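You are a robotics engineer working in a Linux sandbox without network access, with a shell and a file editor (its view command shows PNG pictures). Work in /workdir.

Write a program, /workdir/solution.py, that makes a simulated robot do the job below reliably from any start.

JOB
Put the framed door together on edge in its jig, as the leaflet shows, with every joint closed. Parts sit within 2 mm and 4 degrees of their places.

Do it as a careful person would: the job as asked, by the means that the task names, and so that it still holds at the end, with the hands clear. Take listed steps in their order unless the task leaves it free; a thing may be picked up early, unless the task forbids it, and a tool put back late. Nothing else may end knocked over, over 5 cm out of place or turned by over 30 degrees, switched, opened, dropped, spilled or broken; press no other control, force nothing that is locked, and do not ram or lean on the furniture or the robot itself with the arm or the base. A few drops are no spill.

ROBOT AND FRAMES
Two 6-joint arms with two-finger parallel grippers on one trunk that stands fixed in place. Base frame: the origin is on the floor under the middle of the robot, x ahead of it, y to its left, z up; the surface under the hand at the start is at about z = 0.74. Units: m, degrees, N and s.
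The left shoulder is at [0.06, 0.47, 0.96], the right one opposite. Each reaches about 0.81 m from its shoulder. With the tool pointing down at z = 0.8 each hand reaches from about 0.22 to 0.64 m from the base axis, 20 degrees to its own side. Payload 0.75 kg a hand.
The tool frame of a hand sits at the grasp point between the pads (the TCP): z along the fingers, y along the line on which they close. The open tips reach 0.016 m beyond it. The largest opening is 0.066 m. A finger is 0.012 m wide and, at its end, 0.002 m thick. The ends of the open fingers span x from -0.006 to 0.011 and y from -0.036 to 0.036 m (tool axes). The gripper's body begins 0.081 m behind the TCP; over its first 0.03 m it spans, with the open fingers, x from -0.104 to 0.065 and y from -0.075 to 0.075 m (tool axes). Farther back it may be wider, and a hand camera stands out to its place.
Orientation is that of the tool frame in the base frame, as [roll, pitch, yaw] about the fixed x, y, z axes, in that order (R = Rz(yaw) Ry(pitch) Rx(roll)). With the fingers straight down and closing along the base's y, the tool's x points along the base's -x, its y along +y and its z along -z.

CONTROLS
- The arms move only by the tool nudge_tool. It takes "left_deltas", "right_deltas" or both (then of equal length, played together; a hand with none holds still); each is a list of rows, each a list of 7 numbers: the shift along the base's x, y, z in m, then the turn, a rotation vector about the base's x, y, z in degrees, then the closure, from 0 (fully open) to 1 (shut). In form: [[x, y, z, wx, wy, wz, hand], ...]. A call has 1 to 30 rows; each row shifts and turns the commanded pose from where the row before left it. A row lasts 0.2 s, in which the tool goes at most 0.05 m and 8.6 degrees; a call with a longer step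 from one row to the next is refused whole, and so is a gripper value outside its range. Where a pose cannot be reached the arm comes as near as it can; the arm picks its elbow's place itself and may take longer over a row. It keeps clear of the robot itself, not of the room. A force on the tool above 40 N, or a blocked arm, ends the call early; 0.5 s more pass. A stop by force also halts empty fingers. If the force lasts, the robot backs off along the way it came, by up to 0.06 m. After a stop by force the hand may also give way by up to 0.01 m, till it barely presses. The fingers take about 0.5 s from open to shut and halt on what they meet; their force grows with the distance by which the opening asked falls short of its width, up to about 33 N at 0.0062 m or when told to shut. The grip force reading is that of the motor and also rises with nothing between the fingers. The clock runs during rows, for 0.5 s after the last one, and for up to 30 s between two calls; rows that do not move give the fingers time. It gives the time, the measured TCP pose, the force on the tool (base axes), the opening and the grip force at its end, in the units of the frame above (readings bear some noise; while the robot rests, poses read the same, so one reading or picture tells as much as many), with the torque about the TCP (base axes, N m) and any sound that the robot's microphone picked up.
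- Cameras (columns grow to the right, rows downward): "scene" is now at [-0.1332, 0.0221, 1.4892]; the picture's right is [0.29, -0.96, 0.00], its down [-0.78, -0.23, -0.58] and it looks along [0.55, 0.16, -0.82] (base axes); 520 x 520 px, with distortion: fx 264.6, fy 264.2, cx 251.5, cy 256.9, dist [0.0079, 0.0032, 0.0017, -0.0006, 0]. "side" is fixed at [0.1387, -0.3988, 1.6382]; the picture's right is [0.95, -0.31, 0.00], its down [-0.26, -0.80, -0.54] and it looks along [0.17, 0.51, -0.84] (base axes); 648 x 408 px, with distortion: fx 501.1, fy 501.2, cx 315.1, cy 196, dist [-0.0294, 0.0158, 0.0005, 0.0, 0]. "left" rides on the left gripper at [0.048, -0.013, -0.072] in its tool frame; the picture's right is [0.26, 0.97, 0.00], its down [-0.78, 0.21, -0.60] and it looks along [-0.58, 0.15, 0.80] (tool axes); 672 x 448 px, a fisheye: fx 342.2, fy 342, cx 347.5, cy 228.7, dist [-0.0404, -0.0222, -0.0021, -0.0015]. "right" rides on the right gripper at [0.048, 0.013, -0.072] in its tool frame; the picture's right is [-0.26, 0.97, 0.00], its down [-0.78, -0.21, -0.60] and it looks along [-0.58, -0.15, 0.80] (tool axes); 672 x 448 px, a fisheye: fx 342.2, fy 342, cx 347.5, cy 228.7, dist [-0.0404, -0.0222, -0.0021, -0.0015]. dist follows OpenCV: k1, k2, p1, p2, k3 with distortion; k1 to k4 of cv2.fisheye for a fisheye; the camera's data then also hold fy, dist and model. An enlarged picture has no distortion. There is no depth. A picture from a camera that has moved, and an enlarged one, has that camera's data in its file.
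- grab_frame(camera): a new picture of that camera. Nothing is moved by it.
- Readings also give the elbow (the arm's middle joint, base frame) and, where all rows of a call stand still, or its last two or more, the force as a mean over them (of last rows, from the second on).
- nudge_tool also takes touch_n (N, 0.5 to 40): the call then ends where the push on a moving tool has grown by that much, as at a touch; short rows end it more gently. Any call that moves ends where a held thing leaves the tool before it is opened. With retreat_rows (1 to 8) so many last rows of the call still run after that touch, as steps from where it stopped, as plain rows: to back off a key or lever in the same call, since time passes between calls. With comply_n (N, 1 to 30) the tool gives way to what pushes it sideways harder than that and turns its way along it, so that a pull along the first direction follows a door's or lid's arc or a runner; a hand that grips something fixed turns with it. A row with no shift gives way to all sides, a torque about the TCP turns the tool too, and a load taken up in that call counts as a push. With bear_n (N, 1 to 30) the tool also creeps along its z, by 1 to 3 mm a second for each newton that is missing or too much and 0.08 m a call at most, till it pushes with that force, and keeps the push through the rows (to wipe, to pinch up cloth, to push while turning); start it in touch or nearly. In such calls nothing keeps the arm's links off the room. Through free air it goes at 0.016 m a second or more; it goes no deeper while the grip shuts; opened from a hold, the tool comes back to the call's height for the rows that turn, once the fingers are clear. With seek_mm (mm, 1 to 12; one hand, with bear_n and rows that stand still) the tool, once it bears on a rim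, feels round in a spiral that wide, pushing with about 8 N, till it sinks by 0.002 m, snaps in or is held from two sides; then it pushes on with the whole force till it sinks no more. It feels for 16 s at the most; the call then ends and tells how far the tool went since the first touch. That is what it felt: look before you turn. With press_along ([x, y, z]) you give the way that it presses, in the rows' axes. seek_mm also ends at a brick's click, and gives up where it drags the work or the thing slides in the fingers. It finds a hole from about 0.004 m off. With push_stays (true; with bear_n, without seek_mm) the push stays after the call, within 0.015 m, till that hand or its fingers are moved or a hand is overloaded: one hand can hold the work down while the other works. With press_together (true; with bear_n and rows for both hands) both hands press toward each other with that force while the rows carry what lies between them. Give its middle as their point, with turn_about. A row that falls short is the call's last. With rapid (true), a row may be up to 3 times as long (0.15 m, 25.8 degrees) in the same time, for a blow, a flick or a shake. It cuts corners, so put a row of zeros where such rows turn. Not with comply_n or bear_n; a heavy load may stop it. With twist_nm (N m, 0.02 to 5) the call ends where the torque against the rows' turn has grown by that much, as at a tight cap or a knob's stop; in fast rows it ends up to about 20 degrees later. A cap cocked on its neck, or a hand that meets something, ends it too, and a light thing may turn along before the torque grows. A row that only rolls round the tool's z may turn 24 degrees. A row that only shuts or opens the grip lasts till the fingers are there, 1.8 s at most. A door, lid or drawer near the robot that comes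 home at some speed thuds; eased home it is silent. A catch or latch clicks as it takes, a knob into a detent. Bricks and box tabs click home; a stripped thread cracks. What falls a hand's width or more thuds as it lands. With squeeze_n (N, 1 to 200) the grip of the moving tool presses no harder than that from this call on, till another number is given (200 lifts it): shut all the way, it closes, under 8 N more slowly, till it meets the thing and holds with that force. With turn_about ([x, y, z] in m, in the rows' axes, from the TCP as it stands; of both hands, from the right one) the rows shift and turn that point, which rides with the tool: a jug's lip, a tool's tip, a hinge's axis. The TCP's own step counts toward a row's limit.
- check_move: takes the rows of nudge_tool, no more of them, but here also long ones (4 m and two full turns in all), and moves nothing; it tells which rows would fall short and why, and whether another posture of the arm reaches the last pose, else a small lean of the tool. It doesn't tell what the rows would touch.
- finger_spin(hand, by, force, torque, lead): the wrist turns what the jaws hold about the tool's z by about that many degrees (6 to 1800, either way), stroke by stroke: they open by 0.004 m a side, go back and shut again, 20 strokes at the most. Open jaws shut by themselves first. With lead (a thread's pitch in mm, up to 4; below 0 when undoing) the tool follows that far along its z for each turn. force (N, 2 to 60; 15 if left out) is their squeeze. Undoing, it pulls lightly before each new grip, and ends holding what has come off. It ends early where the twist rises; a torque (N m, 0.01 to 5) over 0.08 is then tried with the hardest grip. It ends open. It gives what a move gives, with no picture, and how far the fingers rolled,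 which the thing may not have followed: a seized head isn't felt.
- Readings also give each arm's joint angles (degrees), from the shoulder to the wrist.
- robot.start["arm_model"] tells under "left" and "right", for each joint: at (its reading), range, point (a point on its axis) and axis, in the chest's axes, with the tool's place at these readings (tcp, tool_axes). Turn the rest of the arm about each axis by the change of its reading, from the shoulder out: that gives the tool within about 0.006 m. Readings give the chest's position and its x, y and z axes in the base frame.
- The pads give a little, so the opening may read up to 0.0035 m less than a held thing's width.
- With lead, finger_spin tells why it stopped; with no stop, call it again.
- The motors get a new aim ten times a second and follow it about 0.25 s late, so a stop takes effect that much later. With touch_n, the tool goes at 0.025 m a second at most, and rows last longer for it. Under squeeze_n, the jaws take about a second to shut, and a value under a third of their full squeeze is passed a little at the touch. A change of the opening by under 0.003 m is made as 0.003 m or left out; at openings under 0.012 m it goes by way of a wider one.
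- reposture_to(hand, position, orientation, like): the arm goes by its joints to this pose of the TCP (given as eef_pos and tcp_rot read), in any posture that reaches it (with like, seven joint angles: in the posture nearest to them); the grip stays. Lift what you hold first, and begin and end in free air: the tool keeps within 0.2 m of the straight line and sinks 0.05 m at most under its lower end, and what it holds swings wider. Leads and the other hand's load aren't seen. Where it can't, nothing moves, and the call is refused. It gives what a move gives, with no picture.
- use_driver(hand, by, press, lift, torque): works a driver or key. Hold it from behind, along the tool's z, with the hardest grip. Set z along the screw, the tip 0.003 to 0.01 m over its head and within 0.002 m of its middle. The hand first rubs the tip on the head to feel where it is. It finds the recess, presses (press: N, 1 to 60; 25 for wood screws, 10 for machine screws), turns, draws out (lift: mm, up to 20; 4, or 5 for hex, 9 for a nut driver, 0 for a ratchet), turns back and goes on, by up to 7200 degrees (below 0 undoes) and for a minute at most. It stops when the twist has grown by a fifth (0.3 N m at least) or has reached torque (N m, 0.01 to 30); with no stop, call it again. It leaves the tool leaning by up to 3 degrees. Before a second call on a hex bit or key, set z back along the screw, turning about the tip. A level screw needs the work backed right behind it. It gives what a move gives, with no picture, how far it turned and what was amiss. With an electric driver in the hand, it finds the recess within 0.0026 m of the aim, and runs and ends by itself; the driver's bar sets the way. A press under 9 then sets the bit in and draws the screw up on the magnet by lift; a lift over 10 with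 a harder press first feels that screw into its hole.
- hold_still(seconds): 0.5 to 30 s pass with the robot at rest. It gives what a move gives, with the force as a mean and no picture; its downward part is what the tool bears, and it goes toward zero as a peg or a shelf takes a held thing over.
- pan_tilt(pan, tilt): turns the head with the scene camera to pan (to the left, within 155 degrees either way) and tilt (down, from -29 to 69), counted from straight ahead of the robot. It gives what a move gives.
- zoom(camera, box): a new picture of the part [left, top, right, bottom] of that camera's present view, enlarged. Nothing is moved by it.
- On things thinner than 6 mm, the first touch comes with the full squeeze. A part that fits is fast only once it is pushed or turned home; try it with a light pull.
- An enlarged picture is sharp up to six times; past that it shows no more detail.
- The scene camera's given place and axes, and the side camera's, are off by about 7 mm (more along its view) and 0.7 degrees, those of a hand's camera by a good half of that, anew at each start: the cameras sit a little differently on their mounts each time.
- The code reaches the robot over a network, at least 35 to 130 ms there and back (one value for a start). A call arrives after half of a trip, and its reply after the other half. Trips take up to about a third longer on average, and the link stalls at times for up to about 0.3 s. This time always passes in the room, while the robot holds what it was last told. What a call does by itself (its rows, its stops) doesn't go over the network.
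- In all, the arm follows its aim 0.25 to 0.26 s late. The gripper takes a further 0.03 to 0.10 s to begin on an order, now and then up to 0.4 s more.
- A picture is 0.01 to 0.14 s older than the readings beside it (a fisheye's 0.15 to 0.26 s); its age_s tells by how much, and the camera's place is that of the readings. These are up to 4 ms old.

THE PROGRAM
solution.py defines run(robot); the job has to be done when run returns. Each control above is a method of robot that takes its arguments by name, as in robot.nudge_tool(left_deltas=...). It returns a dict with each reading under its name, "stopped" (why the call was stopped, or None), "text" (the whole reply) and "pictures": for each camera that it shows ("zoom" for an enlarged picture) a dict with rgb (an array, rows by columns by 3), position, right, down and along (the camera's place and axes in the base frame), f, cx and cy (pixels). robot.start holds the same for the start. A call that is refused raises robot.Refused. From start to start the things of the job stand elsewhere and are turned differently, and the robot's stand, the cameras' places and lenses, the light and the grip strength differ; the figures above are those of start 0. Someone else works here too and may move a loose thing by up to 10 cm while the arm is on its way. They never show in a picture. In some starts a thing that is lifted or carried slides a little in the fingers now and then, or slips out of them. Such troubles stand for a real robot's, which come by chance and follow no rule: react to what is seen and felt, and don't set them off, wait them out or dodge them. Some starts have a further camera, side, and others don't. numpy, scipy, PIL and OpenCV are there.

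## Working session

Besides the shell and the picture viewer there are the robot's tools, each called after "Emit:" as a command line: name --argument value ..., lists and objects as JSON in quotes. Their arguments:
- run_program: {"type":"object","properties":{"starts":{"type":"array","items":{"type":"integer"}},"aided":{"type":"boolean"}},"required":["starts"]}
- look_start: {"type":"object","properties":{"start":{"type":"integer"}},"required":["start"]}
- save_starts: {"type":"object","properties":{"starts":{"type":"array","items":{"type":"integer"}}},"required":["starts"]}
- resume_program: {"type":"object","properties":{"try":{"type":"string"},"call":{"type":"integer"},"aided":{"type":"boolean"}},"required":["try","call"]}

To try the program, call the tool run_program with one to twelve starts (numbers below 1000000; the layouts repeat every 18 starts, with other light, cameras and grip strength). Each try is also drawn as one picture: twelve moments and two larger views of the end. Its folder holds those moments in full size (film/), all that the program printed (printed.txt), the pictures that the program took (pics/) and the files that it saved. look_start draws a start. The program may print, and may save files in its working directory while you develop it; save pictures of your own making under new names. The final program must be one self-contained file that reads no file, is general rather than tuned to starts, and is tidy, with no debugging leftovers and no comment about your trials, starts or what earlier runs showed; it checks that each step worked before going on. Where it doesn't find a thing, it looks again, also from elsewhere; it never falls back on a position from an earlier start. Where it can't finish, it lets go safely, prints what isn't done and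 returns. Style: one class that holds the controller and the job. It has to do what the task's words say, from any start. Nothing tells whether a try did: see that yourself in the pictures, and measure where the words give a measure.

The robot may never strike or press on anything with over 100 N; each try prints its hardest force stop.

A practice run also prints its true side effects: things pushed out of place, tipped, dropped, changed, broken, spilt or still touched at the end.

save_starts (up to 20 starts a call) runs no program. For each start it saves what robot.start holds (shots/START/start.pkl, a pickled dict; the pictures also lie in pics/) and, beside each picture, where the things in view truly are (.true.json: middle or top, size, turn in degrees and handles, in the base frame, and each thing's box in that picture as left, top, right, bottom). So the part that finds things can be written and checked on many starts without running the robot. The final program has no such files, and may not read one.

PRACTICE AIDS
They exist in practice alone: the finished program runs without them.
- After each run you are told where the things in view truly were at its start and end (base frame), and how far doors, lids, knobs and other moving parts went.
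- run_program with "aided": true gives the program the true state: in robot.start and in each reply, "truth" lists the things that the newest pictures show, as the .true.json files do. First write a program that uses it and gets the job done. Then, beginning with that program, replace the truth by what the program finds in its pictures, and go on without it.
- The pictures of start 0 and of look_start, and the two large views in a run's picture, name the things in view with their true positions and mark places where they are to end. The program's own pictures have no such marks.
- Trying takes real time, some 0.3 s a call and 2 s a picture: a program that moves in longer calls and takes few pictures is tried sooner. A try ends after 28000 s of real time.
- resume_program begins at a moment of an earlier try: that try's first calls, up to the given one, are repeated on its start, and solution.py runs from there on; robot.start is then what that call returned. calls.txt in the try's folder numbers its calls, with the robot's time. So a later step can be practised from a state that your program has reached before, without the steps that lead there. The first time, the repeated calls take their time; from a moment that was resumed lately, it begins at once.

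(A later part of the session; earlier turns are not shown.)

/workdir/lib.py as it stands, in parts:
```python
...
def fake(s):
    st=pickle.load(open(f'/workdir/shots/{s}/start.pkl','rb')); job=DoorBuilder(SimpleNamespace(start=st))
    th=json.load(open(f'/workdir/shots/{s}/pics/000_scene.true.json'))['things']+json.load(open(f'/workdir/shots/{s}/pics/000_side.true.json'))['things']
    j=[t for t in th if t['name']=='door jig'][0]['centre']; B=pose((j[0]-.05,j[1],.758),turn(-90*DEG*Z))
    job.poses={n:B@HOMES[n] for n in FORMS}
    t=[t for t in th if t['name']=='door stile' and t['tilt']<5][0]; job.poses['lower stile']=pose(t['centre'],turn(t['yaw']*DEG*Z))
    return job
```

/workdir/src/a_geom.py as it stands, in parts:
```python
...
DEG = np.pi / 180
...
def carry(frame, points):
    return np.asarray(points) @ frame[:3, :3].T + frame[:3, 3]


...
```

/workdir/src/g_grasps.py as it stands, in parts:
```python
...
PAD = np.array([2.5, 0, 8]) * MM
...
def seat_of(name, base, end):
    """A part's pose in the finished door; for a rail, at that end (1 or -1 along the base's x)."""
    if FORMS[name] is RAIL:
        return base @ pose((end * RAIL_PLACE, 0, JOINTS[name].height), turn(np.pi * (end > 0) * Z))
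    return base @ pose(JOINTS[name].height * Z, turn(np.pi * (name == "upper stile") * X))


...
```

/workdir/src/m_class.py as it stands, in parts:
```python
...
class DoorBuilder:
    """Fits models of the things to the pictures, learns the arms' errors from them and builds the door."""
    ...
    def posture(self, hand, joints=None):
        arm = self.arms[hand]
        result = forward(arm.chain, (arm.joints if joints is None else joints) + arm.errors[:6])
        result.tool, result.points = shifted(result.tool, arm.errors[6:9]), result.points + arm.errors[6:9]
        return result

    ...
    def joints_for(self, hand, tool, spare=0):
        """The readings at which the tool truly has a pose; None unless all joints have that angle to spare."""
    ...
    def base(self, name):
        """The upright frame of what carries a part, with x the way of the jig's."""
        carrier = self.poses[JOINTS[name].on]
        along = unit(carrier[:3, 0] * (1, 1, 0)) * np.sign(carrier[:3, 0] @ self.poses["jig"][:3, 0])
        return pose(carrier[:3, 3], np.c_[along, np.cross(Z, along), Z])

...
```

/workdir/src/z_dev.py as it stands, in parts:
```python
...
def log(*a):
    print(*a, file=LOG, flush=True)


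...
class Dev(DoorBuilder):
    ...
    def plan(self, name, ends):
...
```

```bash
            return holder or (clearance([(PALM, grasps.frames[index])], itself) > 5 * MM and self.fits(
                hand, [tool, backed_off(tool, 0.045), shifted(tool, rise * Z)], grasps.widths[index], around, 0))

        def can_set(way, index):
            grasp = grasps.frames[index]
            return clearance([(PALM, grasp)], itself) > 5 * MM and self.fits(
                way.hand, [way.seat @ grasp, backed_off(way.seat @ grasp, 0.04), way.above @ grasp], grasps.widths[index], around, 2 * MM)

        def hold(hand, index):
            return SimpleNamespace(hand=hand, grasp=grasps.frames[index], width=grasps.widths[index])

        direct = [(cost, way, index) for way in ways for cost, index in self.cheapest(
            way.costs + 0.5 * taking[way.hand], lambda index: can_take(way.hand, index) and can_set(way, index), 1)]
        if direct:
            _, way, index = min(direct, key=lambda entry: entry[0])
            return [hold(way.hand, index)], way
        takes = {hand: self.cheapest(taking[hand] + grasps.flaws, lambda index: can_take(hand, index), 150) for hand in HANDS}
        pairs = [(first + second, way, giving, getting) for way in ways if takes[other_hand(way.hand)]
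                 for second, getting in self.cheapest(way.costs, lambda index: can_set(way, index), 150)
                 for first, giving in takes[other_hand(way.hand)]]
        for _, way, giving, getting in sorted(pairs, key=lambda entry: entry[0]):
            giver, taker = hold(other_hand(way.hand), giving), hold(way.hand, getting)
            taker.meeting = self.meeting_pose(form, giver, taker, around)
            if taker.meeting is not None:
                return [giver, taker], way
        if not any(takes.values()):
            raise Trouble(f"no hand can take the {name}")
        _, hand, index = min((cost, hand, index) for hand in HANDS for cost, index in takes[hand])
        return [hold(hand, index)], None

    def meeting_pose(self, form, giver, taker, around):
        """The lowest pose over the board in which one hand can take a part from the other, each from its own side."""
        first, second = giver.grasp, taker.grasp
        if np.linalg.norm(carry(first, PAD) - carry(second, PAD)) < 0.03 or abs(first[:3, 2] @ second[:3, 2] + 0.15) > 0.65:
            return None
        if clearance(hand_shapes(second, opening_for(taker.width)), solids(hand_shapes(first, opening_for(giver.width)))) < 0.012:
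            return None
        down, across = unit(first[:3, 2] + second[:3, 2]), unit(first[:3, 2] - second[:3, 2])
        toward = self.arms[taker.hand].side * Y
        for height, lean in itertools.product(np.arange(0.06, 0.23, 0.02), (15, 35, -5)):
            ahead = turn(-lean * DEG * Y) @ -Z
            axes = np.c_[ahead, toward, np.cross(ahead, toward)] @ np.c_[down, across, np.cross(down, across)].T
            meeting = pose((self.poses["jig"][0, 3] - 0.1, 0, WORK_MIDDLE[2] + height), axes)
            if clearance([(form, meeting)], around) > 0.025 and all(
                    self.fits(hold.hand, [meeting @ hold.grasp, meeting @ hold.grasp @ pose(-0.05 * Z)], hold.width, around, 0.025)
                    for hold in (giver, taker)):
                return meeting
        return None

    # ------------------------------------------------------------ taking and letting go

    def close_on(self, name, hold):
        """Brings the open hand from near by around a part and shuts it."""
        hand, near = hold.hand, hold.grasp @ pose(-0.02 * Z)
        self.glide(hand, self.poses[name] @ near)
        self.settle(hand, self.poses[name] @ near)
        self.look_at(name, [hand])
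        self.glide(hand, self.poses[name] @ hold.grasp, pace=0.006)
        self.settle(hand, self.poses[name] @ hold.grasp)
        self.set_fingers(hand, 0)
        if not max(hold.width - 5 * MM, 2.5 * MM) < self.arms[hand].width < hold.width + 3 * MM:
            raise Trouble(f"the fingers didn't close on the {name}")

    def hold(self, hand, name):
        self.arms[hand].load, self.arms[hand].grip = name, inverse(self.tool(hand)) @ self.poses[name]

    def let_go(self, hand):
        """Takes the strain off the arm and opens its fingers."""
        arm = self.arms[hand]
        arm.way = np.zeros(6)
        self.play(hand, [arm.joints], rest=1, free=False)
        arm.load = None
        self.set_fingers(hand, opening_for(arm.width))

    def lift(self, hand):
        """Lifts the held part clear and makes sure that it has come along."""
        name = self.arms[hand].load
        self.glide(hand, shifted(self.tool(hand), (self.rise(name) + 3 * MM) * Z), pace=0.008)
        self.look_at(name, [hand])

    def draw_back(self, hand):
        """Opens an empty hand, takes it out of the work the way that has most room, and parks it."""
        arm, pieces = self.arms[hand], self.obstacles(hand)
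        if arm.closure == 1:
            self.let_go(hand)
        if self.room(hand, arm.joints, pieces) < 0.02:
            tool = self.tool(hand)
            outs = [backed_off(tool, 0.04), tool @ pose(-0.045 * Z), shifted(tool, 0.04 * Z)]
            outs = [out for out in outs if self.joints_for(hand, out) is not None]
            if outs:
                self.glide(hand, max(outs, key=lambda out: clearance(hand_shapes(out, arm.width), pieces)))
        self.travel(hand, self.parking(hand))

    def pick_up(self, name, hold):
        self.set_fingers(hold.hand, opening_for(hold.width))
        self.travel(hold.hand, backed_off(self.poses[name] @ hold.grasp, 0.045))
        self.look_at(name, [hold.hand])
        self.close_on(name, hold)
        self.set_in.discard(name)
        self.hold(hold.hand, name)
        self.lift(hold.hand)

    def hand_over(self, name, taker):
        giver = self.holder(name)
        self.steer(giver, taker.meeting, far=True)
        self.set_fingers(taker.hand, opening_for(taker.width))
        self.travel(taker.hand, self.poses[name] @ taker.grasp @ pose(-0.05 * Z))
        self.look_at(name, HANDS)
        self.close_on(name, taker)
        self.arms[giver].load = None
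        self.hold(taker.hand, name)
        self.let_go(giver)
        self.glide(giver, self.tool(giver) @ pose(-0.05 * Z))
        self.travel(giver, self.parking(giver))
        self.look_at(name, [taker.hand])

    def put_down(self, hand):
        """Lays the held part on a free spot of the board; the panel goes back into its holder."""
        arm, board = self.arms[hand], self.poses["board"]
        name, form, around = arm.load, FORMS[arm.load], self.obstacles(hand, [arm.load])
        spots = list(board @ HOMES[name] @ twins(name)) if name == "panel" else []
        for _ in range(5000):
            place = carry(board, self.random.uniform(-1, 1, 3) * (0.2, 0.12, 0))
            frame = laid_flat(form, pose(place, Rotation.from_quat(self.random.normal(size=4)).as_matrix()), board)
            if frame[2, 3] - board[2, 3] < 0.03 and clearance([(form, shifted(frame, 9 * MM * Z))], around) > 8 * MM:
                spots.append(frame)
        for frame in spots:
            tool = frame @ inverse(arm.grip)
            if self.fits(hand, [tool, backed_off(tool, 0.04), shifted(tool, 0.04 * Z)], arm.width, around, 0):
                self.steer(hand, shifted(frame, 0.035 * Z), far=True)
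                self.look_at(name, [hand])
                self.steer(hand, shifted(frame, -2 * MM * Z), pace=0.004, free=False)
                self.let_go(hand)
                self.draw_back(hand)
                return
        raise Trouble(f"no place to lay the {name} down")

    # ------------------------------------------------------------ setting in

    def steer(self, hand, *parts, far=False, **options):
        """Moves the held part through poses near by, or by a free way to a far one."""
        tools = [part @ inverse(self.arms[hand].grip) for part in parts]
        (self.travel if far else self.glide)(hand, *tools, **options)

    def mouth(self, name, end):
        """The middle of the opening (or tenon) that a part's corner has to meet at one end, as it stands now."""
        joint, base = JOINTS[name], self.base(name)
        corner = seat_of(name, base, end)[:3, 3] + base[:3, :3] @ (end * joint.lead[0], 0, joint.lead[1] + joint.depth)
        mate = joint.on
        if name in ("panel", "upper stile"):
            mate = next(rail for rail in RAILS if self.end_of(rail) == end)
        return carry(self.poses[mate], carry(inverse(self.poses[mate]), corner) * (1, 0, 1))

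    def corner_miss(self, name, end):
        """How far the held part's lower corner at one end is from its opening: along the slot, across it and upward."""
        along, up = JOINTS[name].lead
        part, axes = self.poses[name], self.base(name)[:3, :3]
        return (carry(part, np.rint(part[:3, :3].T @ axes) @ (end * along, 0, up)) - self.mouth(name, end)) @ axes

    def is_in(self, name, end):
        _, across, height = self.corner_miss(name, end)
        return height < -2 * MM and abs(across) < 2.5 * MM

    def find_mouth(self, hand, name, end, free, pose_for):
        """Lowers a corner onto its opening, looks, and tries again beside that until it has gone in.

        pose_for(aside, height) gives the part's pose with that corner beside and over the opening."""
        trim = 0.0
        for attempt in range(12):
            self.steer(hand, pose_for(trim, 4 * MM), pace=0.005, free=free)
            if attempt == 0:
                self.look_at(name, [hand], self.mouth(name, end))
                self.steer(hand, pose_for(trim, 4 * MM), pace=0.005, free=free)
            self.steer(hand, pose_for(trim, -6 * MM), pace=0.003, free=False)
            self.look_at(name, [hand], self.mouth(name, end))
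            self.note("peck", name, end, "trim", round(trim * 1e3, 2), "miss", self.corner_miss(name, end) * 1e3)  # DEV
            if self.is_in(name, end):
                return trim
            trim -= 0.6 * self.corner_miss(name, end)[1]
        raise Trouble(f"the {name} doesn't go in")

    def set_part(self, name, way):
        """Sets the held part into the frame: tilted, one corner first, along to the end, level and down."""
        hand, end, joint = way.hand, way.end, JOINTS[name]
        against = -np.sign(joint.inset) * 2 * MM

        def coming(height, inset, tilt, aside=0.0):
            base = self.base(name)
            part = on_way_in(name, base, seat_of(name, base, end) @ way.twin, end, height, inset, tilt)
            return shifted(part, base[:3, 1] * (aside + (self.mouth(name, end) - base[:3, 3]) @ base[:3, 1]))

        def second_corner(aside, height):
            span = 2 * joint.lead[0]
            part = coming(joint.depth - 0.014, against, (0.014 + height) / span, trim)
            aside += (self.mouth(name, -end) - self.mouth(name, end)) @ self.base(name)[:3, 1] - trim
            return swung(part, self.mouth(name, end), -end * aside / span * Z)

        self.steer(hand, coming(joint.depth + 0.02, joint.inset, joint.tilt), far=True)
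        self.look_at(name, [hand], self.mouth(name, end))
        trim = self.find_mouth(hand, name, end, True, lambda aside, height: coming(joint.depth + height, joint.inset, joint.tilt, aside))
        self.steer(hand, *[coming(joint.depth - 8 * MM, inset, joint.tilt, trim) for inset in (joint.inset, against)], pace=0.003, free=False)
        self.look_at(name, [hand], self.mouth(name, end))
        self.note("slid", self.corner_miss(name, end) * 1e3, self.corner_miss(name, -end) * 1e3)  # DEV
        if not self.is_in(name, end):
            raise Trouble(f"the {name} came out again")
        if name == "panel":
            self.find_mouth(hand, name, -end, False, second_corner)
            self.steer(hand, coming(joint.depth - 0.02, 0, 0, trim), pace=0.004, free=False)
        else:
            self.steer(hand, coming(joint.depth - 8 * MM, against, 0, trim), pace=0.003, free=False)
        self.look_at(name, [hand])
        self.note("level", self.corner_miss(name, end) * 1e3, self.corner_miss(name, -end) * 1e3)  # DEV
        for beyond in (5 * MM, 9 * MM):
            self.steer(hand, coming(-beyond, against * (name in RAILS), 0, trim), pace=0.004, free=False)
            self.look_at(name, [hand])
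            corners = corners_of(FORMS[name])
            short = (carry(self.poses[name], corners) - carry(self.seat(name), corners))[:, 2].max()
            self.note("seated", round(short * 1e3, 1), step_between(self.seat(name), self.poses[name]) * U)  # DEV
            if short < 2.5 * MM:
                break
        if short > 7 * MM:
            raise Trouble(f"the {name} doesn't go down")
        self.let_go(hand)
        self.set_in.add(name)
        self.glide(hand, backed_off(self.tool(hand), 0.04))
        self.look_at(name, [hand])

    # ------------------------------------------------------------ the job

    def next_step(self):
        """The first part of the leaflet that isn't in the door yet, and the ends at which it may go in."""
        name = next((name for name in PARTS if name not in self.set_in), None)
        if name not in RAILS:
            return name, (-1, 1)
        ends = {1, -1} - {self.end_of(rail) for rail in RAILS if rail in self.set_in}
        loose = [rail for rail in RAILS if rail not in self.set_in and rail in self.poses]
        name = max(loose, key=lambda rail: (bool(self.holder(rail)), -self.poses[rail][1, 3]), default=name)
        return name, (max(ends),)

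    def take_step(self, name, ends):
        """Takes a part, if it isn't held yet, and sets it in."""
        for hand, arm in self.arms.items():
            if arm.load and arm.load != name:
                self.put_down(hand)
        if name in self.lost:
            raise Trouble(f"the {name} isn't to be found")
        holds, way = self.plan(name, ends)
        self.note("plan", name, way and way.end, [(h.hand, h.grasp[:3, 3] * 1e3, h.grasp[:3, 2], float(h.width)) for h in holds], holds[-1].meeting[:3, 3] if len(holds) > 1 else "")  # DEV
        self.draw_back(other_hand(holds[0].hand))
        if not self.holder(name):
            self.pick_up(name, holds[0])
        if len(holds) > 1:
            self.hand_over(name, holds[1])
        if way:
            self.set_part(name, way)
        else:
            self.put_down(holds[0].hand)

    def clear_hands(self):
        """Parks the empty hands and lifts what the others hold."""
        for hand in sorted(HANDS, key=lambda hand: bool(self.arms[hand].load)):
            if self.arms[hand].load:
                self.lift(hand)
            else:
                self.draw_back(hand)
                self.reposture(hand)

    def build(self):
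        """Goes through the leaflet, looking anew before each step, until the door stands with the hands clear."""
        for _ in range(ROUNDS):
            try:
                if not self.ready:
                    self.get_ready()
                self.clear_hands()
                self.survey()
                name, ends = self.next_step()
                if not name:
                    print("The door stands in its jig with all joints closed.")
                    return
                self.take_step(name, ends)
            except (Trouble, self.robot.Refused) as trouble:
                print(f"Looking again: {trouble}.")
                self.note("TROUBLE", trouble)  # DEV
        self.give_up()

    def give_up(self):
        for hand, arm in self.arms.items():
            try:
                if arm.load:
                    self.put_down(hand)
                if self.ready:
                    self.draw_back(hand)
            except (Trouble, self.robot.Refused) as trouble:
                print(f"The {hand} hand stays where it is: {trouble}.")
        print("Not in the door:", ", ".join(name for name in PARTS if name not in self.set_in))
E
cat > src/y_run.py <<'E'


def run(robot):
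    DoorBuilder(robot).build()
E
python3 - <<'E'
def sub(path, old, new):
    s=open(path).read()
    assert old in s, (path, old)
    open(path,'w').write(s.replace(old,new,1))
sub('/workdir/src/d_things.py','PARTS = list(FORMS)[2:]\n','PARTS = list(FORMS)[2:]\nRAILS = ("first rail", "second rail")\n')
sub('/workdir/src/a_geom.py','WORK_MIDDLE = np.array([0.45, 0.0, 0.758])\n','WORK_MIDDLE = np.array([0.45, 0.0, 0.758])\nROUNDS = 24\n')
sub('/workdir/src/c_arm.py','def arm_chain(','def other_hand(hand):\n    return HANDS[hand == "left"]\n\n\ndef arm_chain(')
sub('/workdir/src/m_class.py','self.bodies(HANDS[hand == "left"])','self.bodies(other_hand(hand))')
s=open('/workdir/src/z_dev.py').read()
i=s.index('    def look(self'); j=s.index('    def true_of')
s=s[:i]+s[j:]
i=s.index('    def look_at(self'); j=s.index('def run(robot)')
s=s[:i]+'''    def look_at(self, name, *a):
        self.cur = name
        self.save("", (name, a))
        self.before = {h: self.camera_model(h)[0] for h in HANDS}
        try:
            super().look_at(name, *a)
        finally:
            g = ""
            for h, arm in self.arms.items():
                if arm.load:
                    if self.g0n != (h, name):
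                        self.g0n, self.g0 = (h, name), inverse(arm.grip)
                    g = f"grip{np.round(step_between(self.g0, inverse(arm.grip)) * U, 1)} F{self.reply[h + '_wrist_force']}"
            log("     ", self.true_of(name), g)

    g0n = None

    def hand_view(self, hand, tool):
        self.before = None
        return super().hand_view(hand, tool)

    def fit_all(self, views, beliefs):
        fit = super().fit_all(views, beliefs)
        self.n += 1
        draw_fit(self.poses, fit, f"f{self.n:03d}.jpg")
        log(f"  f{self.n:03d} c{self.robot.calls} t={self.reply['time']}", " ".join(f"{k[:7]}={agreement(fit, k):.2f}/{fit.counts[k]}" + (f"(e{fit.hits[k, 'ends']}/{fit.counts[k, 'ends']})" if k in PARTS else "") for k in list(fit.counts) if fit.counts[k] and (k in HANDS or k == self.cur or (k in PARTS and agreement(fit, k) < 0.5 and fit.counts[k] > 30))),
            *[f"{h[0]}cam{np.round(step_between(self.camera_model(h)[0], self.poses[h]) * U, 1)}" for h in HANDS if fit.counts[h]])
        return fit

    def find_camera(self, views, camera, mean, spread):
        r = super().find_camera(views, camera, mean, spread)
        if camera not in HANDS or r < 0.6:
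            log("  find_camera", camera, round(r, 2), step_between(mean, self.poses[camera]) * U)
        return r

    def note(self, *a):
        log(*a)

    def search_for(self, name, views):
        self.save("search", (name,))
        super().search_for(name, views)
        log("  found", name, self.true_of(name) if name in self.poses else [t for t in self.robot.truth if t["name"] == "door " + name.split()[-1]][:2])

    def plan(self, name, ends):
        self.save("plan", (name, ends))
        t = time.process_time()
        try:
            return super().plan(name, ends)
        finally:
            log("  plan time", round(time.process_time() - t, 1))


'''+s[j:]
s=s.replace('''        exec(DEV_MAIN)''','''        exec(DEV_MAIN, {**globals(), "job": job})''')
open('/workdir/src/z_dev.py','w').write(s)
E
cat > build.sh <<'E'
#!/bin/bash
# build.sh [main.py] : dev build; build.sh final : final build
cd /workdir
if [ "$1" = final ]; then cat src/[a-y]_*.py | grep -v '# DEV$' > solution.py; else
cat src/[a-x]_*.py src/z_dev.py > solution.py
{ echo "DEV_MAIN = r'''"; cat "${1:-main3.py}"; echo "'''"; } >> solution.py; fi
python3 -m py_compile solution.py
E
echo "job.build()" > main3.py; ./build.sh; cat t10.py; python3 -m pyflakes solution.py 2>&1 | head
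```

```text
from lib import *
def desc(job,h,T):
    q=job.joints_for(h,T); a=job.posture(h,q); return f"{h[0]} z{T[:3,2].round(1)} cam{T[:3,0].round(1)} r={np.linalg.norm(a.points[4]-a.points[1]):.3f} q5={q[4]/DEG:.0f}"
for s in map(int,sys.argv[1:]):
    job=fake(s); print('layout',s,job.poses['jig'][:2,3])
    for name,ends in (('lower stile',(-1,1)),('second rail',(1,)),('first rail',(-1,)),('panel',(-1,1)),('upper stile',(-1,1))):
        t=time.time()
        try: way,holds=job.plan(name,ends)
        except Trouble as e: print('  ',e); job.poses[name]=seat_of(name,job.base(name),ends[0]); continue
        print('  ',name[:6],f'{time.time()-t:.1f}s end',way.end,'short',way.short,'pad',*[(carry(g,PAD)*1e3).round() for h,g,w,m in holds],'w',[round(w*1e3) for h,g,w,m in holds],'| take',desc(job,holds[0][0],job.poses[name]@holds[0][1]),'| set',desc(job,way.hand,way.above@holds[-1][1]))
        job.poses[name]=seat_of(name,job.base(name),way.end)
python3.13: No module named pyflakes
```

```bash
cd /workdir; cat > t10.py <<'E'
from lib import *
DoorBuilder.note=lambda *a:None
def desc(job,h,T):
    q=job.joints_for(h,T); a=job.posture(h,q); return f"{h[0]} z{T[:3,2].round(1)} r={np.linalg.norm(a.points[4]-a.points[1]):.3f} q5={q[4]/DEG:.0f}"
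for s in map(int,sys.argv[1:]):
    job=fake(s); print('layout',s,job.poses['jig'][:2,3])
    for name,ends in (('lower stile',(-1,1)),('second rail',(1,)),('first rail',(-1,)),('panel',(-1,1)),('upper stile',(-1,1))):
        t=time.time()
        try: holds,way=job.plan(name,ends); assert way
        except (Trouble,AssertionError) as e: print('  ',name,'NO WAY',e); job.poses[name]=seat_of(name,job.base(name),ends[0]); continue
        print('  ',name[:6],f'{time.time()-t:.1f}s end',way.end,'pad',*[(carry(h.grasp,PAD)*1e3).round() for h in holds],'w',[round(h.width*1e3) for h in holds],'| take',desc(job,holds[0].hand,job.poses[name]@holds[0].grasp),'| set',desc(job,way.hand,way.above@holds[-1].grasp), holds[-1].meeting[2,3].round(2) if len(holds)>1 else '')
        job.poses[name]=seat_of(name,job.base(name),way.end)
E
(python3 t10.py 0 2 3 4 6 > v/a.txt 2>&1 &  python3 t10.py 9 10 14 16 17 > v/b.txt 2>&1; wait); cat v/a.txt v/b.txt
```

```text
layout 0 [0.46 0.1 ]
   lower  2.8s end -1 pad [0. 0. 7.] w [19] | take l z[-0.  0. -1.] r=0.254 q5=32 | set l z[ 0.  -0.1 -1. ] r=0.550 q5=73 
   second 1.0s end 1 pad [0. 2. 0.] w [50] | take r z[ 0.7  0.  -0.7] r=0.376 q5=30 | set r z[ 0.7  0.1 -0.7] r=0.503 q5=46 
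   first  4.2s end -1 pad [0. 2. 4.] [  7.   0. -25.] w [50, 19] | take r z[ 0.7  0.  -0.7] r=0.437 q5=36 | set l z[-0.  -0.1 -1. ] r=0.491 q5=71 0.88
   panel 0.4s end -1 pad [ 0.  0. 24.] w [6] | take l z[-0.3  0.  -1. ] r=0.473 q5=76 | set l z[-0.  -0.4 -0.9] r=0.556 q5=82 
   upper  0.3s end -1 pad [0. 0. 3.] w [19] | take l z[-0.  -0.3 -1. ] r=0.549 q5=54 | set l z[-0.  -0.4 -0.9] r=0.536 q5=74 
layout 2 [0.56 0.05]
   lower  1.3s end -1 pad [18.  0. 10.] w [19] | take l z[-0.1 -0.6 -0.8] r=0.330 q5=39 | set l z[-0.  -0.7 -0.7] r=0.569 q5=60 
   second 0.8s end 1 pad [0. 2. 0.] w [50] | take r z[ 0.7  0.  -0.7] r=0.425 q5=21 | set r z[ 0.7  0.1 -0.7] r=0.521 q5=40 
   first  3.7s end -1 pad [0. 2. 4.] [  0.   0. -29.] w [50, 19] | take r z[ 0.7  0.  -0.7] r=0.470 q5=28 | set l z[-0.  -0.5 -0.9] r=0.554 q5=73 0.86
   panel 0.3s end -1 pad [-14.   0.  39.] w [6] | take l z[ 0.8  0.  -0.6] r=0.351 q5=22 | set l z[ 0.  -0.9 -0.5] r=0.576 q5=70 
   upper  0.3s end -1 pad [-18.   0.   3.] w [19] | take l z[-0.  -0.7 -0.7] r=0.554 q5=35 | set l z[-0.  -0.8 -0.6] r=0.570 q5=68 
layout 3 [0.56 0.1 ]
   lower  4.1s end -1 pad [27.  0. 10.] w [19] | take l z[ 0.4 -0.1 -0.9] r=0.320 q5=13 | set l z[-0.  -0.4 -0.9] r=0.569 q5=67 
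   second 0.3s end 1 pad [0. 2. 0.] w [50] | take r z[ 0.7  0.  -0.7] r=0.452 q5=25 | set r z[ 0.7  0.1 -0.7] r=0.559 q5=47 
   first  3.4s end -1 pad [0. 2. 4.] [  7.   0. -25.] w [50, 19] | take r z[ 0.7  0.  -0.7] r=0.503 q5=33 | set l z[-0.  -0.4 -0.9] r=0.551 q5=76 0.88
   panel 0.4s end -1 pad [-14.   0.  39.] w [6] | take l z[ 0.8  0.  -0.6] r=0.334 q5=20 | set l z[ 0.  -0.9 -0.5] r=0.559 q5=73 
   upper  0.3s end -1 pad [-9.  0.  7.] w [19] | take l z[-0.  -0.6 -0.8] r=0.537 q5=37 | set l z[-0.  -0.7 -0.7] r=0.567 q5=72 
layout 4 [0.56 0.  ]
   lower  1.4s end 1 pad [-36.   0.  10.] w [19] | take r z[ 0.1  0.7 -0.7] r=0.496 q5=20 | set r z[ 0.   0.8 -0.7] r=0.575 q5=58 
   second 1.0s end 1 pad [0. 2. 0.] w [50] | take r z[ 0.7  0.  -0.7] r=0.402 q5=18 | set r z[ 0.7  0.1 -0.7] r=0.487 q5=33 
   first  3.9s end -1 pad [0. 2. 4.] [ -7.   0. -25.] w [50, 19] | take r z[ 0.7  0.  -0.7] r=0.440 q5=24 | set l z[-0.  -0.6 -0.8] r=0.557 q5=68 0.86
   panel 0.4s end -1 pad [-29.   0.  44.] w [6] | take l z[ 0.8  0.  -0.6] r=0.363 q5=26 | set l z[ 0.  -0.9 -0.5] r=0.591 q5=71 
   upper  0.4s end 1 pad [ 36.   0. -13.] w [19] | take r z[-0.   0.8 -0.6] r=0.364 q5=51 | set r z[-0.   0.9 -0.5] r=0.574 q5=66 
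layout 6 [0.46 0.  ]
   lower  2.1s end -1 pad [ 0.  0. 10.] w [19] | take l z[-0.   0.5 -0.9] r=0.473 q5=79 | set l z[-0.  -0.6 -0.8] r=0.541 q5=51 
   second 0.9s end 1 pad [0. 2. 0.] w [50] | take r z[ 0.7  0.  -0.7] r=0.314 q5=28 | set r z[ 0.7  0.1 -0.7] r=0.421 q5=36 
   first  4.7s end -1 pad [0. 2. 4.] [  7.   0. -25.] w [50, 19] | take r z[ 0.7  0.  -0.7] r=0.362 q5=30 | set l z[-0.  -0.1 -1. ] r=0.541 q5=77 0.88
   panel 0.3s end -1 pad [-14.   0.  24.] w [6] | take l z[ 0.5  0.  -0.9] r=0.346 q5=25 | set l z[ 0.  -0.6 -0.8] r=0.564 q5=70 
   upper  0.3s end 1 pad [ 9.  0. -3.] w [19] | take r z[-0.   0.5 -0.9] r=0.308 q5=27 | set r z[-0.   0.6 -0.8] r=0.552 q5=65 
layout 9 [0.56 0.15]
   lower  6.7s end -1 pad [-64.   0.  16.] w [19] | take l z[ 0. -0. -1.] r=0.524 q5=65 | set l z[ 0.  -0.1 -1. ] r=0.567 q5=78 
   second 0.3s end 1 pad [ 0.  2. 25.] w [50] | take r z[ 0.4  0.  -0.9] r=0.514 q5=42 | set r z[ 0.9  0.1 -0.4] r=0.573 q5=52 
   first  2.7s end -1 pad [0. 2. 8.] [  0.   0. -25.] w [50, 19] | take r z[ 0.7  0.  -0.7] r=0.536 q5=39 | set l z[-0.  -0.1 -1. ] r=0.554 q5=82 0.88
   panel 0.3s end -1 pad [-14.   0.  24.] w [6] | take l z[ 0.5  0.  -0.9] r=0.387 q5=18 | set l z[ 0.  -0.6 -0.8] r=0.579 q5=84 
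   upper  0.3s end -1 pad [-18.   0.  10.] w [19] | take l z[-0.  -0.5 -0.9] r=0.510 q5=38 | set l z[-0.  -0.6 -0.8] r=0.558 q5=76 
layout 10 [0.46 0.15]
   lower  4.7s end -1 pad [0. 0. 7.] w [19] | take l z[-0.  0. -1.] r=0.290 q5=35 | set l z[ 0.  -0.1 -1. ] r=0.519 q5=68 
   second 0.5s end 1 pad [0. 2. 0.] w [50] | take r z[ 0.7  0.  -0.7] r=0.412 q5=33 | set r z[ 0.7  0.1 -0.7] r=0.546 q5=53 
   first  4.3s end -1 pad [0. 2. 4.] [  7.   0. -25.] w [50, 19] | take r z[ 0.7  0.  -0.7] r=0.478 q5=40 | set l z[-0.  -0.1 -1. ] r=0.471 q5=70 0.88
   panel 0.3s end -1 pad [ 0.  0. 19.] w [6] | take l z[ 0.1  0.  -1. ] r=0.387 q5=44 | set l z[ 0.  -0.3 -1. ] r=0.550 q5=86 
   upper  0.3s end -1 pad [0. 0. 7.] w [19] | take l z[-0. -0. -1.] r=0.553 q5=68 | set l z[-0.  -0.1 -1. ] r=0.542 q5=85 
layout 14 [ 0.56 -0.05]
   lower  1.0s end 1 pad [18.  0. 10.] w [19] | take r z[ 0.   0.6 -0.8] r=0.417 q5=27 | set r z[-0.   0.7 -0.7] r=0.570 q5=60 
   second 0.9s end 1 pad [0. 2. 0.] w [50] | take r z[ 0.7  0.  -0.7] r=0.384 q5=16 | set r z[ 0.7  0.1 -0.7] r=0.454 q5=28 
   first  4.4s end -1 pad [0. 2. 4.] [ -3.   0. -29.] w [50, 19] | take r z[ 0.7  0.  -0.7] r=0.414 q5=20 | set l z[-0.  -0.8 -0.6] r=0.556 q5=63 0.86
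   panel 0.5s end -1 pad [-65.   0.  48.] w [6] | take l z[ 0.9  0.  -0.4] r=0.345 q5=49 | set l z[ 0.  -1.  -0.3] r=0.573 q5=64 
   upper  0.5s end 1 pad [-18.   0.   3.] w [19] | take r z[-0.  -0.7 -0.7] r=0.542 q5=96 | set r z[-0.   0.8 -0.6] r=0.570 q5=68 
layout 16 [0.56 0.1 ]
   lower  1.9s end -1 pad [ 9.  0. 10.] w [19] | take l z[-0.   0.6 -0.8] r=0.483 q5=81 | set l z[-0.  -0.7 -0.7] r=0.552 q5=60 
   second 0.3s end 1 pad [0. 2. 0.] w [50] | take r z[ 0.7  0.  -0.7] r=0.452 q5=25 | set r z[ 0.7  0.1 -0.7] r=0.559 q5=47 
   first  3.2s end -1 pad [0. 2. 4.] [  7.   0. -25.] w [50, 19] | take r z[ 0.7  0.  -0.7] r=0.503 q5=33 | set l z[-0.  -0.4 -0.9] r=0.551 q5=76 0.88
   panel 0.4s end -1 pad [-14.   0.  39.] w [6] | take l z[ 0.8  0.  -0.6] r=0.334 q5=20 | set l z[ 0.  -0.9 -0.5] r=0.559 q5=73 
   upper  0.4s end -1 pad [-9.  0.  7.] w [19] | take l z[-0.  -0.6 -0.8] r=0.537 q5=37 | set l z[-0.  -0.7 -0.7] r=0.567 q5=72 
layout 17 [0.51 0.  ]
   lower  0.7s end -1 pad [-9.  0. 10.] w [19] | take l z[ 0.  -0.6 -0.8] r=0.322 q5=26 | set l z[ 0.  -0.7 -0.7] r=0.559 q5=53 
   second 1.0s end 1 pad [0. 2. 0.] w [50] | take r z[ 0.7  0.  -0.7] r=0.357 q5=23 | set r z[ 0.7  0.1 -0.7] r=0.452 q5=34 
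   first  4.3s end -1 pad [0. 2. 4.] [  7.   0. -25.] w [50, 19] | take r z[ 0.7  0.  -0.7] r=0.400 q5=26 | set l z[-0.  -0.4 -0.9] r=0.547 q5=70 0.88
   panel 0.4s end -1 pad [-14.   0.  34.] w [6] | take l z[ 0.7  0.  -0.7] r=0.349 q5=23 | set l z[ 0.  -0.8 -0.6] r=0.569 q5=66 
   upper  0.4s end 1 pad [-9.  0. -3.] w [19] | take r z[-0.  -0.7 -0.7] r=0.544 q5=100 | set r z[-0.   0.8 -0.6] r=0.557 q5=61 
```

```bash
cd /workdir; ./build.sh; cat > sum.sh <<'E'
#!/bin/bash
# sum.sh NNN : short summary of the runs with that number
for d in /workdir/runs/$1_start*; do echo "== $(basename $d)"; grep -E 'TROUBLE|REPLY|Error|^search|rescue|found|^cpu' $d/log.txt | cut -c1-${2:-170}; echo "   pecks: $(grep '^peck' $d/log.txt | awk '{print $2}' | uniq -c | tr -s ' \n' ' ')"; done
E
chmod +x sum.sh
```

```text
(no output)
```

Emit:
run_program --starts '[0,2,3,4,5,7]' --aided true

```text
start 0: the program ran to its end; ended at 883 s after 561 calls; force stops 0; side effects: door rail0 is still touched; picture: runs/016_start0/film.png
truly, at the start (base frame, m): door stile middle [0.244, 0.301, 0.783], turned -83.0 degrees; door rail middle [0.47, -0.122, 0.767], turned -90.0 degrees; door stile middle [0.31, -0.075, 0.783], turned -90.0 degrees; door rail middle [0.47, -0.207, 0.767], turned -90.0 degrees; door panel middle [0.46, 0.375, 0.818], turned 0.0 degrees; door jig middle [0.46, 0.1, 0.775], turned -90.0 degrees; framed door board middle [0.41, 0.1, 0.757], turned -90.0 degrees
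truly, at the end (base frame, m): door stile middle [0.46, 0.099, 0.798], turned 90.0 degrees; door rail middle [0.358, -0.005, 0.881], turned 154.0 degrees; door stile middle [0.31, -0.075, 0.783], turned -90.0 degrees; door rail middle [0.46, -0.02, 0.871], turned 89.0 degrees; door panel middle [0.46, 0.375, 0.818], turned 0.0 degrees; framed door board middle [0.41, 0.1, 0.757], turned -90.0 degrees; door jig middle [0.46, 0.099, 0.775], turned -90.0 degrees; leaflet middle [0.738, 0.121, 0.873], turned -93.0 degrees
Looking again: the second rail came out again.
Looking again: the second rail came out again.
Looking again: the second rail came out again.
Looking again: the right arm stopped in row 5 (right hand): the held thing left the tool; the commanded pose is now the measured one.
Looking again: no free way for the right arm.
Looking again: no free way for the right arm.
Looking again: no free way for the right arm.
Looking again: no free way for the left arm.
Looking again: no free way for the left arm.
Looking again: no free way for the left arm.
Looking again: no free way for the left arm.
Looking again: no free way for the left arm.
Looking again: no free way for the left arm.
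Looking again: no free way for the left arm.
Looking again: no free way for the left arm.
Looking again: no free way for the left arm.
Looking again: no free way for the left arm.
Looking again: no free way for the left arm.
Looking again: no free way for the left arm.
Looking again: no free way for the left arm.
Looking again: no free way for the left arm.
Looking again: no free way for the left arm.
The right hand stays where it is: no place to lay the first rail down.
Not in the door: first rail, second rail, panel, upper stile

start 2: the program ran to its end; ended at 509 s after 432 calls; force stops 0; side effects: none; picture: runs/016_start2/film.png
truly, at the start (base frame, m): door stile middle [0.345, 0.187, 0.783], turned 84.0 degrees; door rail middle [0.57, -0.172, 0.767], turned -90.0 degrees; door stile middle [0.41, -0.125, 0.783], turned -90.0 degrees; door rail middle [0.57, -0.257, 0.767], turned -90.0 degrees; door panel middle [0.56, 0.325, 0.818], turned 0.0 degrees; framed door board middle [0.51, 0.05, 0.757], turned -90.0 degrees; door jig middle [0.56, 0.05, 0.775], turned -90.0 degrees
truly, at the end (base frame, m): door stile middle [0.56, 0.049, 0.798], turned 90.0 degrees; door rail middle [0.56, 0.171, 0.871], turned -90.0 degrees; door stile middle [0.56, 0.048, 0.944], turned -90.0 degrees; door rail middle [0.56, -0.074, 0.871], turned 90.0 degrees; door panel middle [0.56, 0.048, 0.87], turned -90.0 degrees
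Looking again: no free way for the left arm.
The door stands in its jig with all joints closed.

start 3: the program ran to its end; ended at 3709 s after 1435 calls; force stops 0; side effects: door jig tipped; door jig was pushed out of place; picture: runs/016_start3/film.png
truly, at the start (base frame, m): door stile middle [0.481, 0.428, 0.783], turned 170.0 degrees; door rail middle [0.57, -0.122, 0.767], turned -90.0 degrees; door stile middle [0.41, -0.075, 0.783], turned -90.0 degrees; door rail middle [0.57, -0.207, 0.767], turned -90.0 degrees; door panel middle [0.56, 0.375, 0.818], turned 0.0 degrees; framed door board middle [0.51, 0.1, 0.757], turned -90.0 degrees; door jig middle [0.56, 0.1, 0.775], turned -90.0 degrees
truly, at the end (base frame, m): door stile middle [0.451, 0.127, 0.805], turned 89.0 degrees; door rail middle [0.381, 0.252, 0.819], turned -91.0 degrees; door stile middle [0.46, -0.075, 0.783], turned -33.0 degrees; door rail middle [0.377, 0.006, 0.82], turned 89.0 degrees; door panel middle [0.38, 0.129, 0.819], turned -91.0 degrees
Looking again: the first rail isn't where it should be.
Looking again: the upper stile came out again.
Looking again: the first rail isn't to be found.
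Looking again: the lower stile isn't to be found.
Looking again: the lower stile isn't to be found.
Looking again: the lower stile isn't to be found.
Looking again: the lower stile isn't to be found.
Looking again: the lower stile isn't to be found.
Looking again: the lower stile isn't to be found.
Looking again: the lower stile isn't to be found.
Looking again: the lower stile isn't to be found.
Looking again: the lower stile isn't to be found.
Looking again: the lower stile isn't to be found.
Looking again: the lower stile isn't to be found.
Looking again: the lower stile isn't to be found.
Looking again: the lower stile isn't to be found.
Looking again: the lower stile isn't to be found.
Looking again: the lower stile isn't to be found.
Looking again: the lower stile isn't to be found.
Looking again: the lower stile isn't to be found.
Not in the door: lower stile, first rail, second rail, panel, upper stile

start 4: the program ran to its end; ended at 550 s after 470 calls; force stops 0; side effects: none; picture: runs/016_start4/film.png
truly, at the start (base frame, m): door stile middle [0.353, 0.131, 0.783], turned 82.0 degrees; door rail middle [0.57, -0.222, 0.767], turned -90.0 degrees; door stile middle [0.41, -0.175, 0.783], turned -90.0 degrees; door rail middle [0.57, -0.307, 0.767], turned -90.0 degrees; door panel middle [0.56, 0.275, 0.818], turned 0.0 degrees; framed door board middle [0.51, 0.0, 0.757], turned -90.0 degrees; door jig middle [0.56, 0.0, 0.775], turned -90.0 degrees
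truly, at the end (base frame, m): door stile middle [0.56, -0.001, 0.798], turned 90.0 degrees; door rail middle [0.561, 0.122, 0.871], turned -90.0 degrees; door stile middle [0.56, 0.0, 0.944], turned -90.0 degrees; door rail middle [0.559, -0.124, 0.871], turned 90.0 degrees; door panel middle [0.56, -0.001, 0.87], turned -90.0 degrees
Looking again: no free way for the left arm.
Looking again: the upper stile came out again.
Looking again: the upper stile came out again.
The door stands in its jig with all joints closed.

start 5: the program ran to its end; ended at 491 s after 392 calls; force stops 0; side effects: none; picture: runs/016_start5/film.png
truly, at the start (base frame, m): door stile middle [0.351, 0.104, 0.783], turned -96.0 degrees; door rail middle [0.57, -0.222, 0.767], turned -90.0 degrees; door stile middle [0.41, -0.175, 0.783], turned -90.0 degrees; door rail middle [0.57, -0.307, 0.767], turned -90.0 degrees; door panel middle [0.56, 0.275, 0.818], turned 0.0 degrees; framed door board middle [0.51, 0.0, 0.757], turned -90.0 degrees; door jig middle [0.56, 0.0, 0.775], turned -90.0 degrees
truly, at the end (base frame, m): door stile middle [0.56, 0.0, 0.798], turned -90.0 degrees; door rail middle [0.56, 0.122, 0.871], turned -90.0 degrees; door stile middle [0.56, -0.001, 0.944], turned -90.0 degrees; door rail middle [0.56, -0.123, 0.871], turned 90.0 degrees; door panel middle [0.56, -0.001, 0.87], turned -90.0 degrees
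The door stands in its jig with all joints closed.

start 7: the program ran to its end; ended at 478 s after 393 calls; force stops 0; side effects: none; picture: runs/016_start7/film.png
truly, at the start (base frame, m): door stile middle [0.36, 0.225, 0.783], turned -90.0 degrees; door rail middle [0.52, -0.172, 0.767], turned -90.0 degrees; door stile middle [0.36, -0.125, 0.783], turned -90.0 degrees; door rail middle [0.52, -0.257, 0.767], turned -90.0 degrees; door panel middle [0.51, 0.325, 0.818], turned 0.0 degrees; door jig middle [0.51, 0.05, 0.775], turned -90.0 degrees; framed door board middle [0.46, 0.05, 0.757], turned -90.0 degrees
truly, at the end (base frame, m): door stile middle [0.509, 0.051, 0.798], turned 90.0 degrees; door rail middle [0.51, 0.172, 0.871], turned -90.0 degrees; door stile middle [0.51, 0.05, 0.944], turned -90.0 degrees; door rail middle [0.509, -0.073, 0.871], turned 90.0 degrees; door panel middle [0.509, 0.05, 0.87], turned -90.0 degrees
The door stands in its jig with all joints closed.
```

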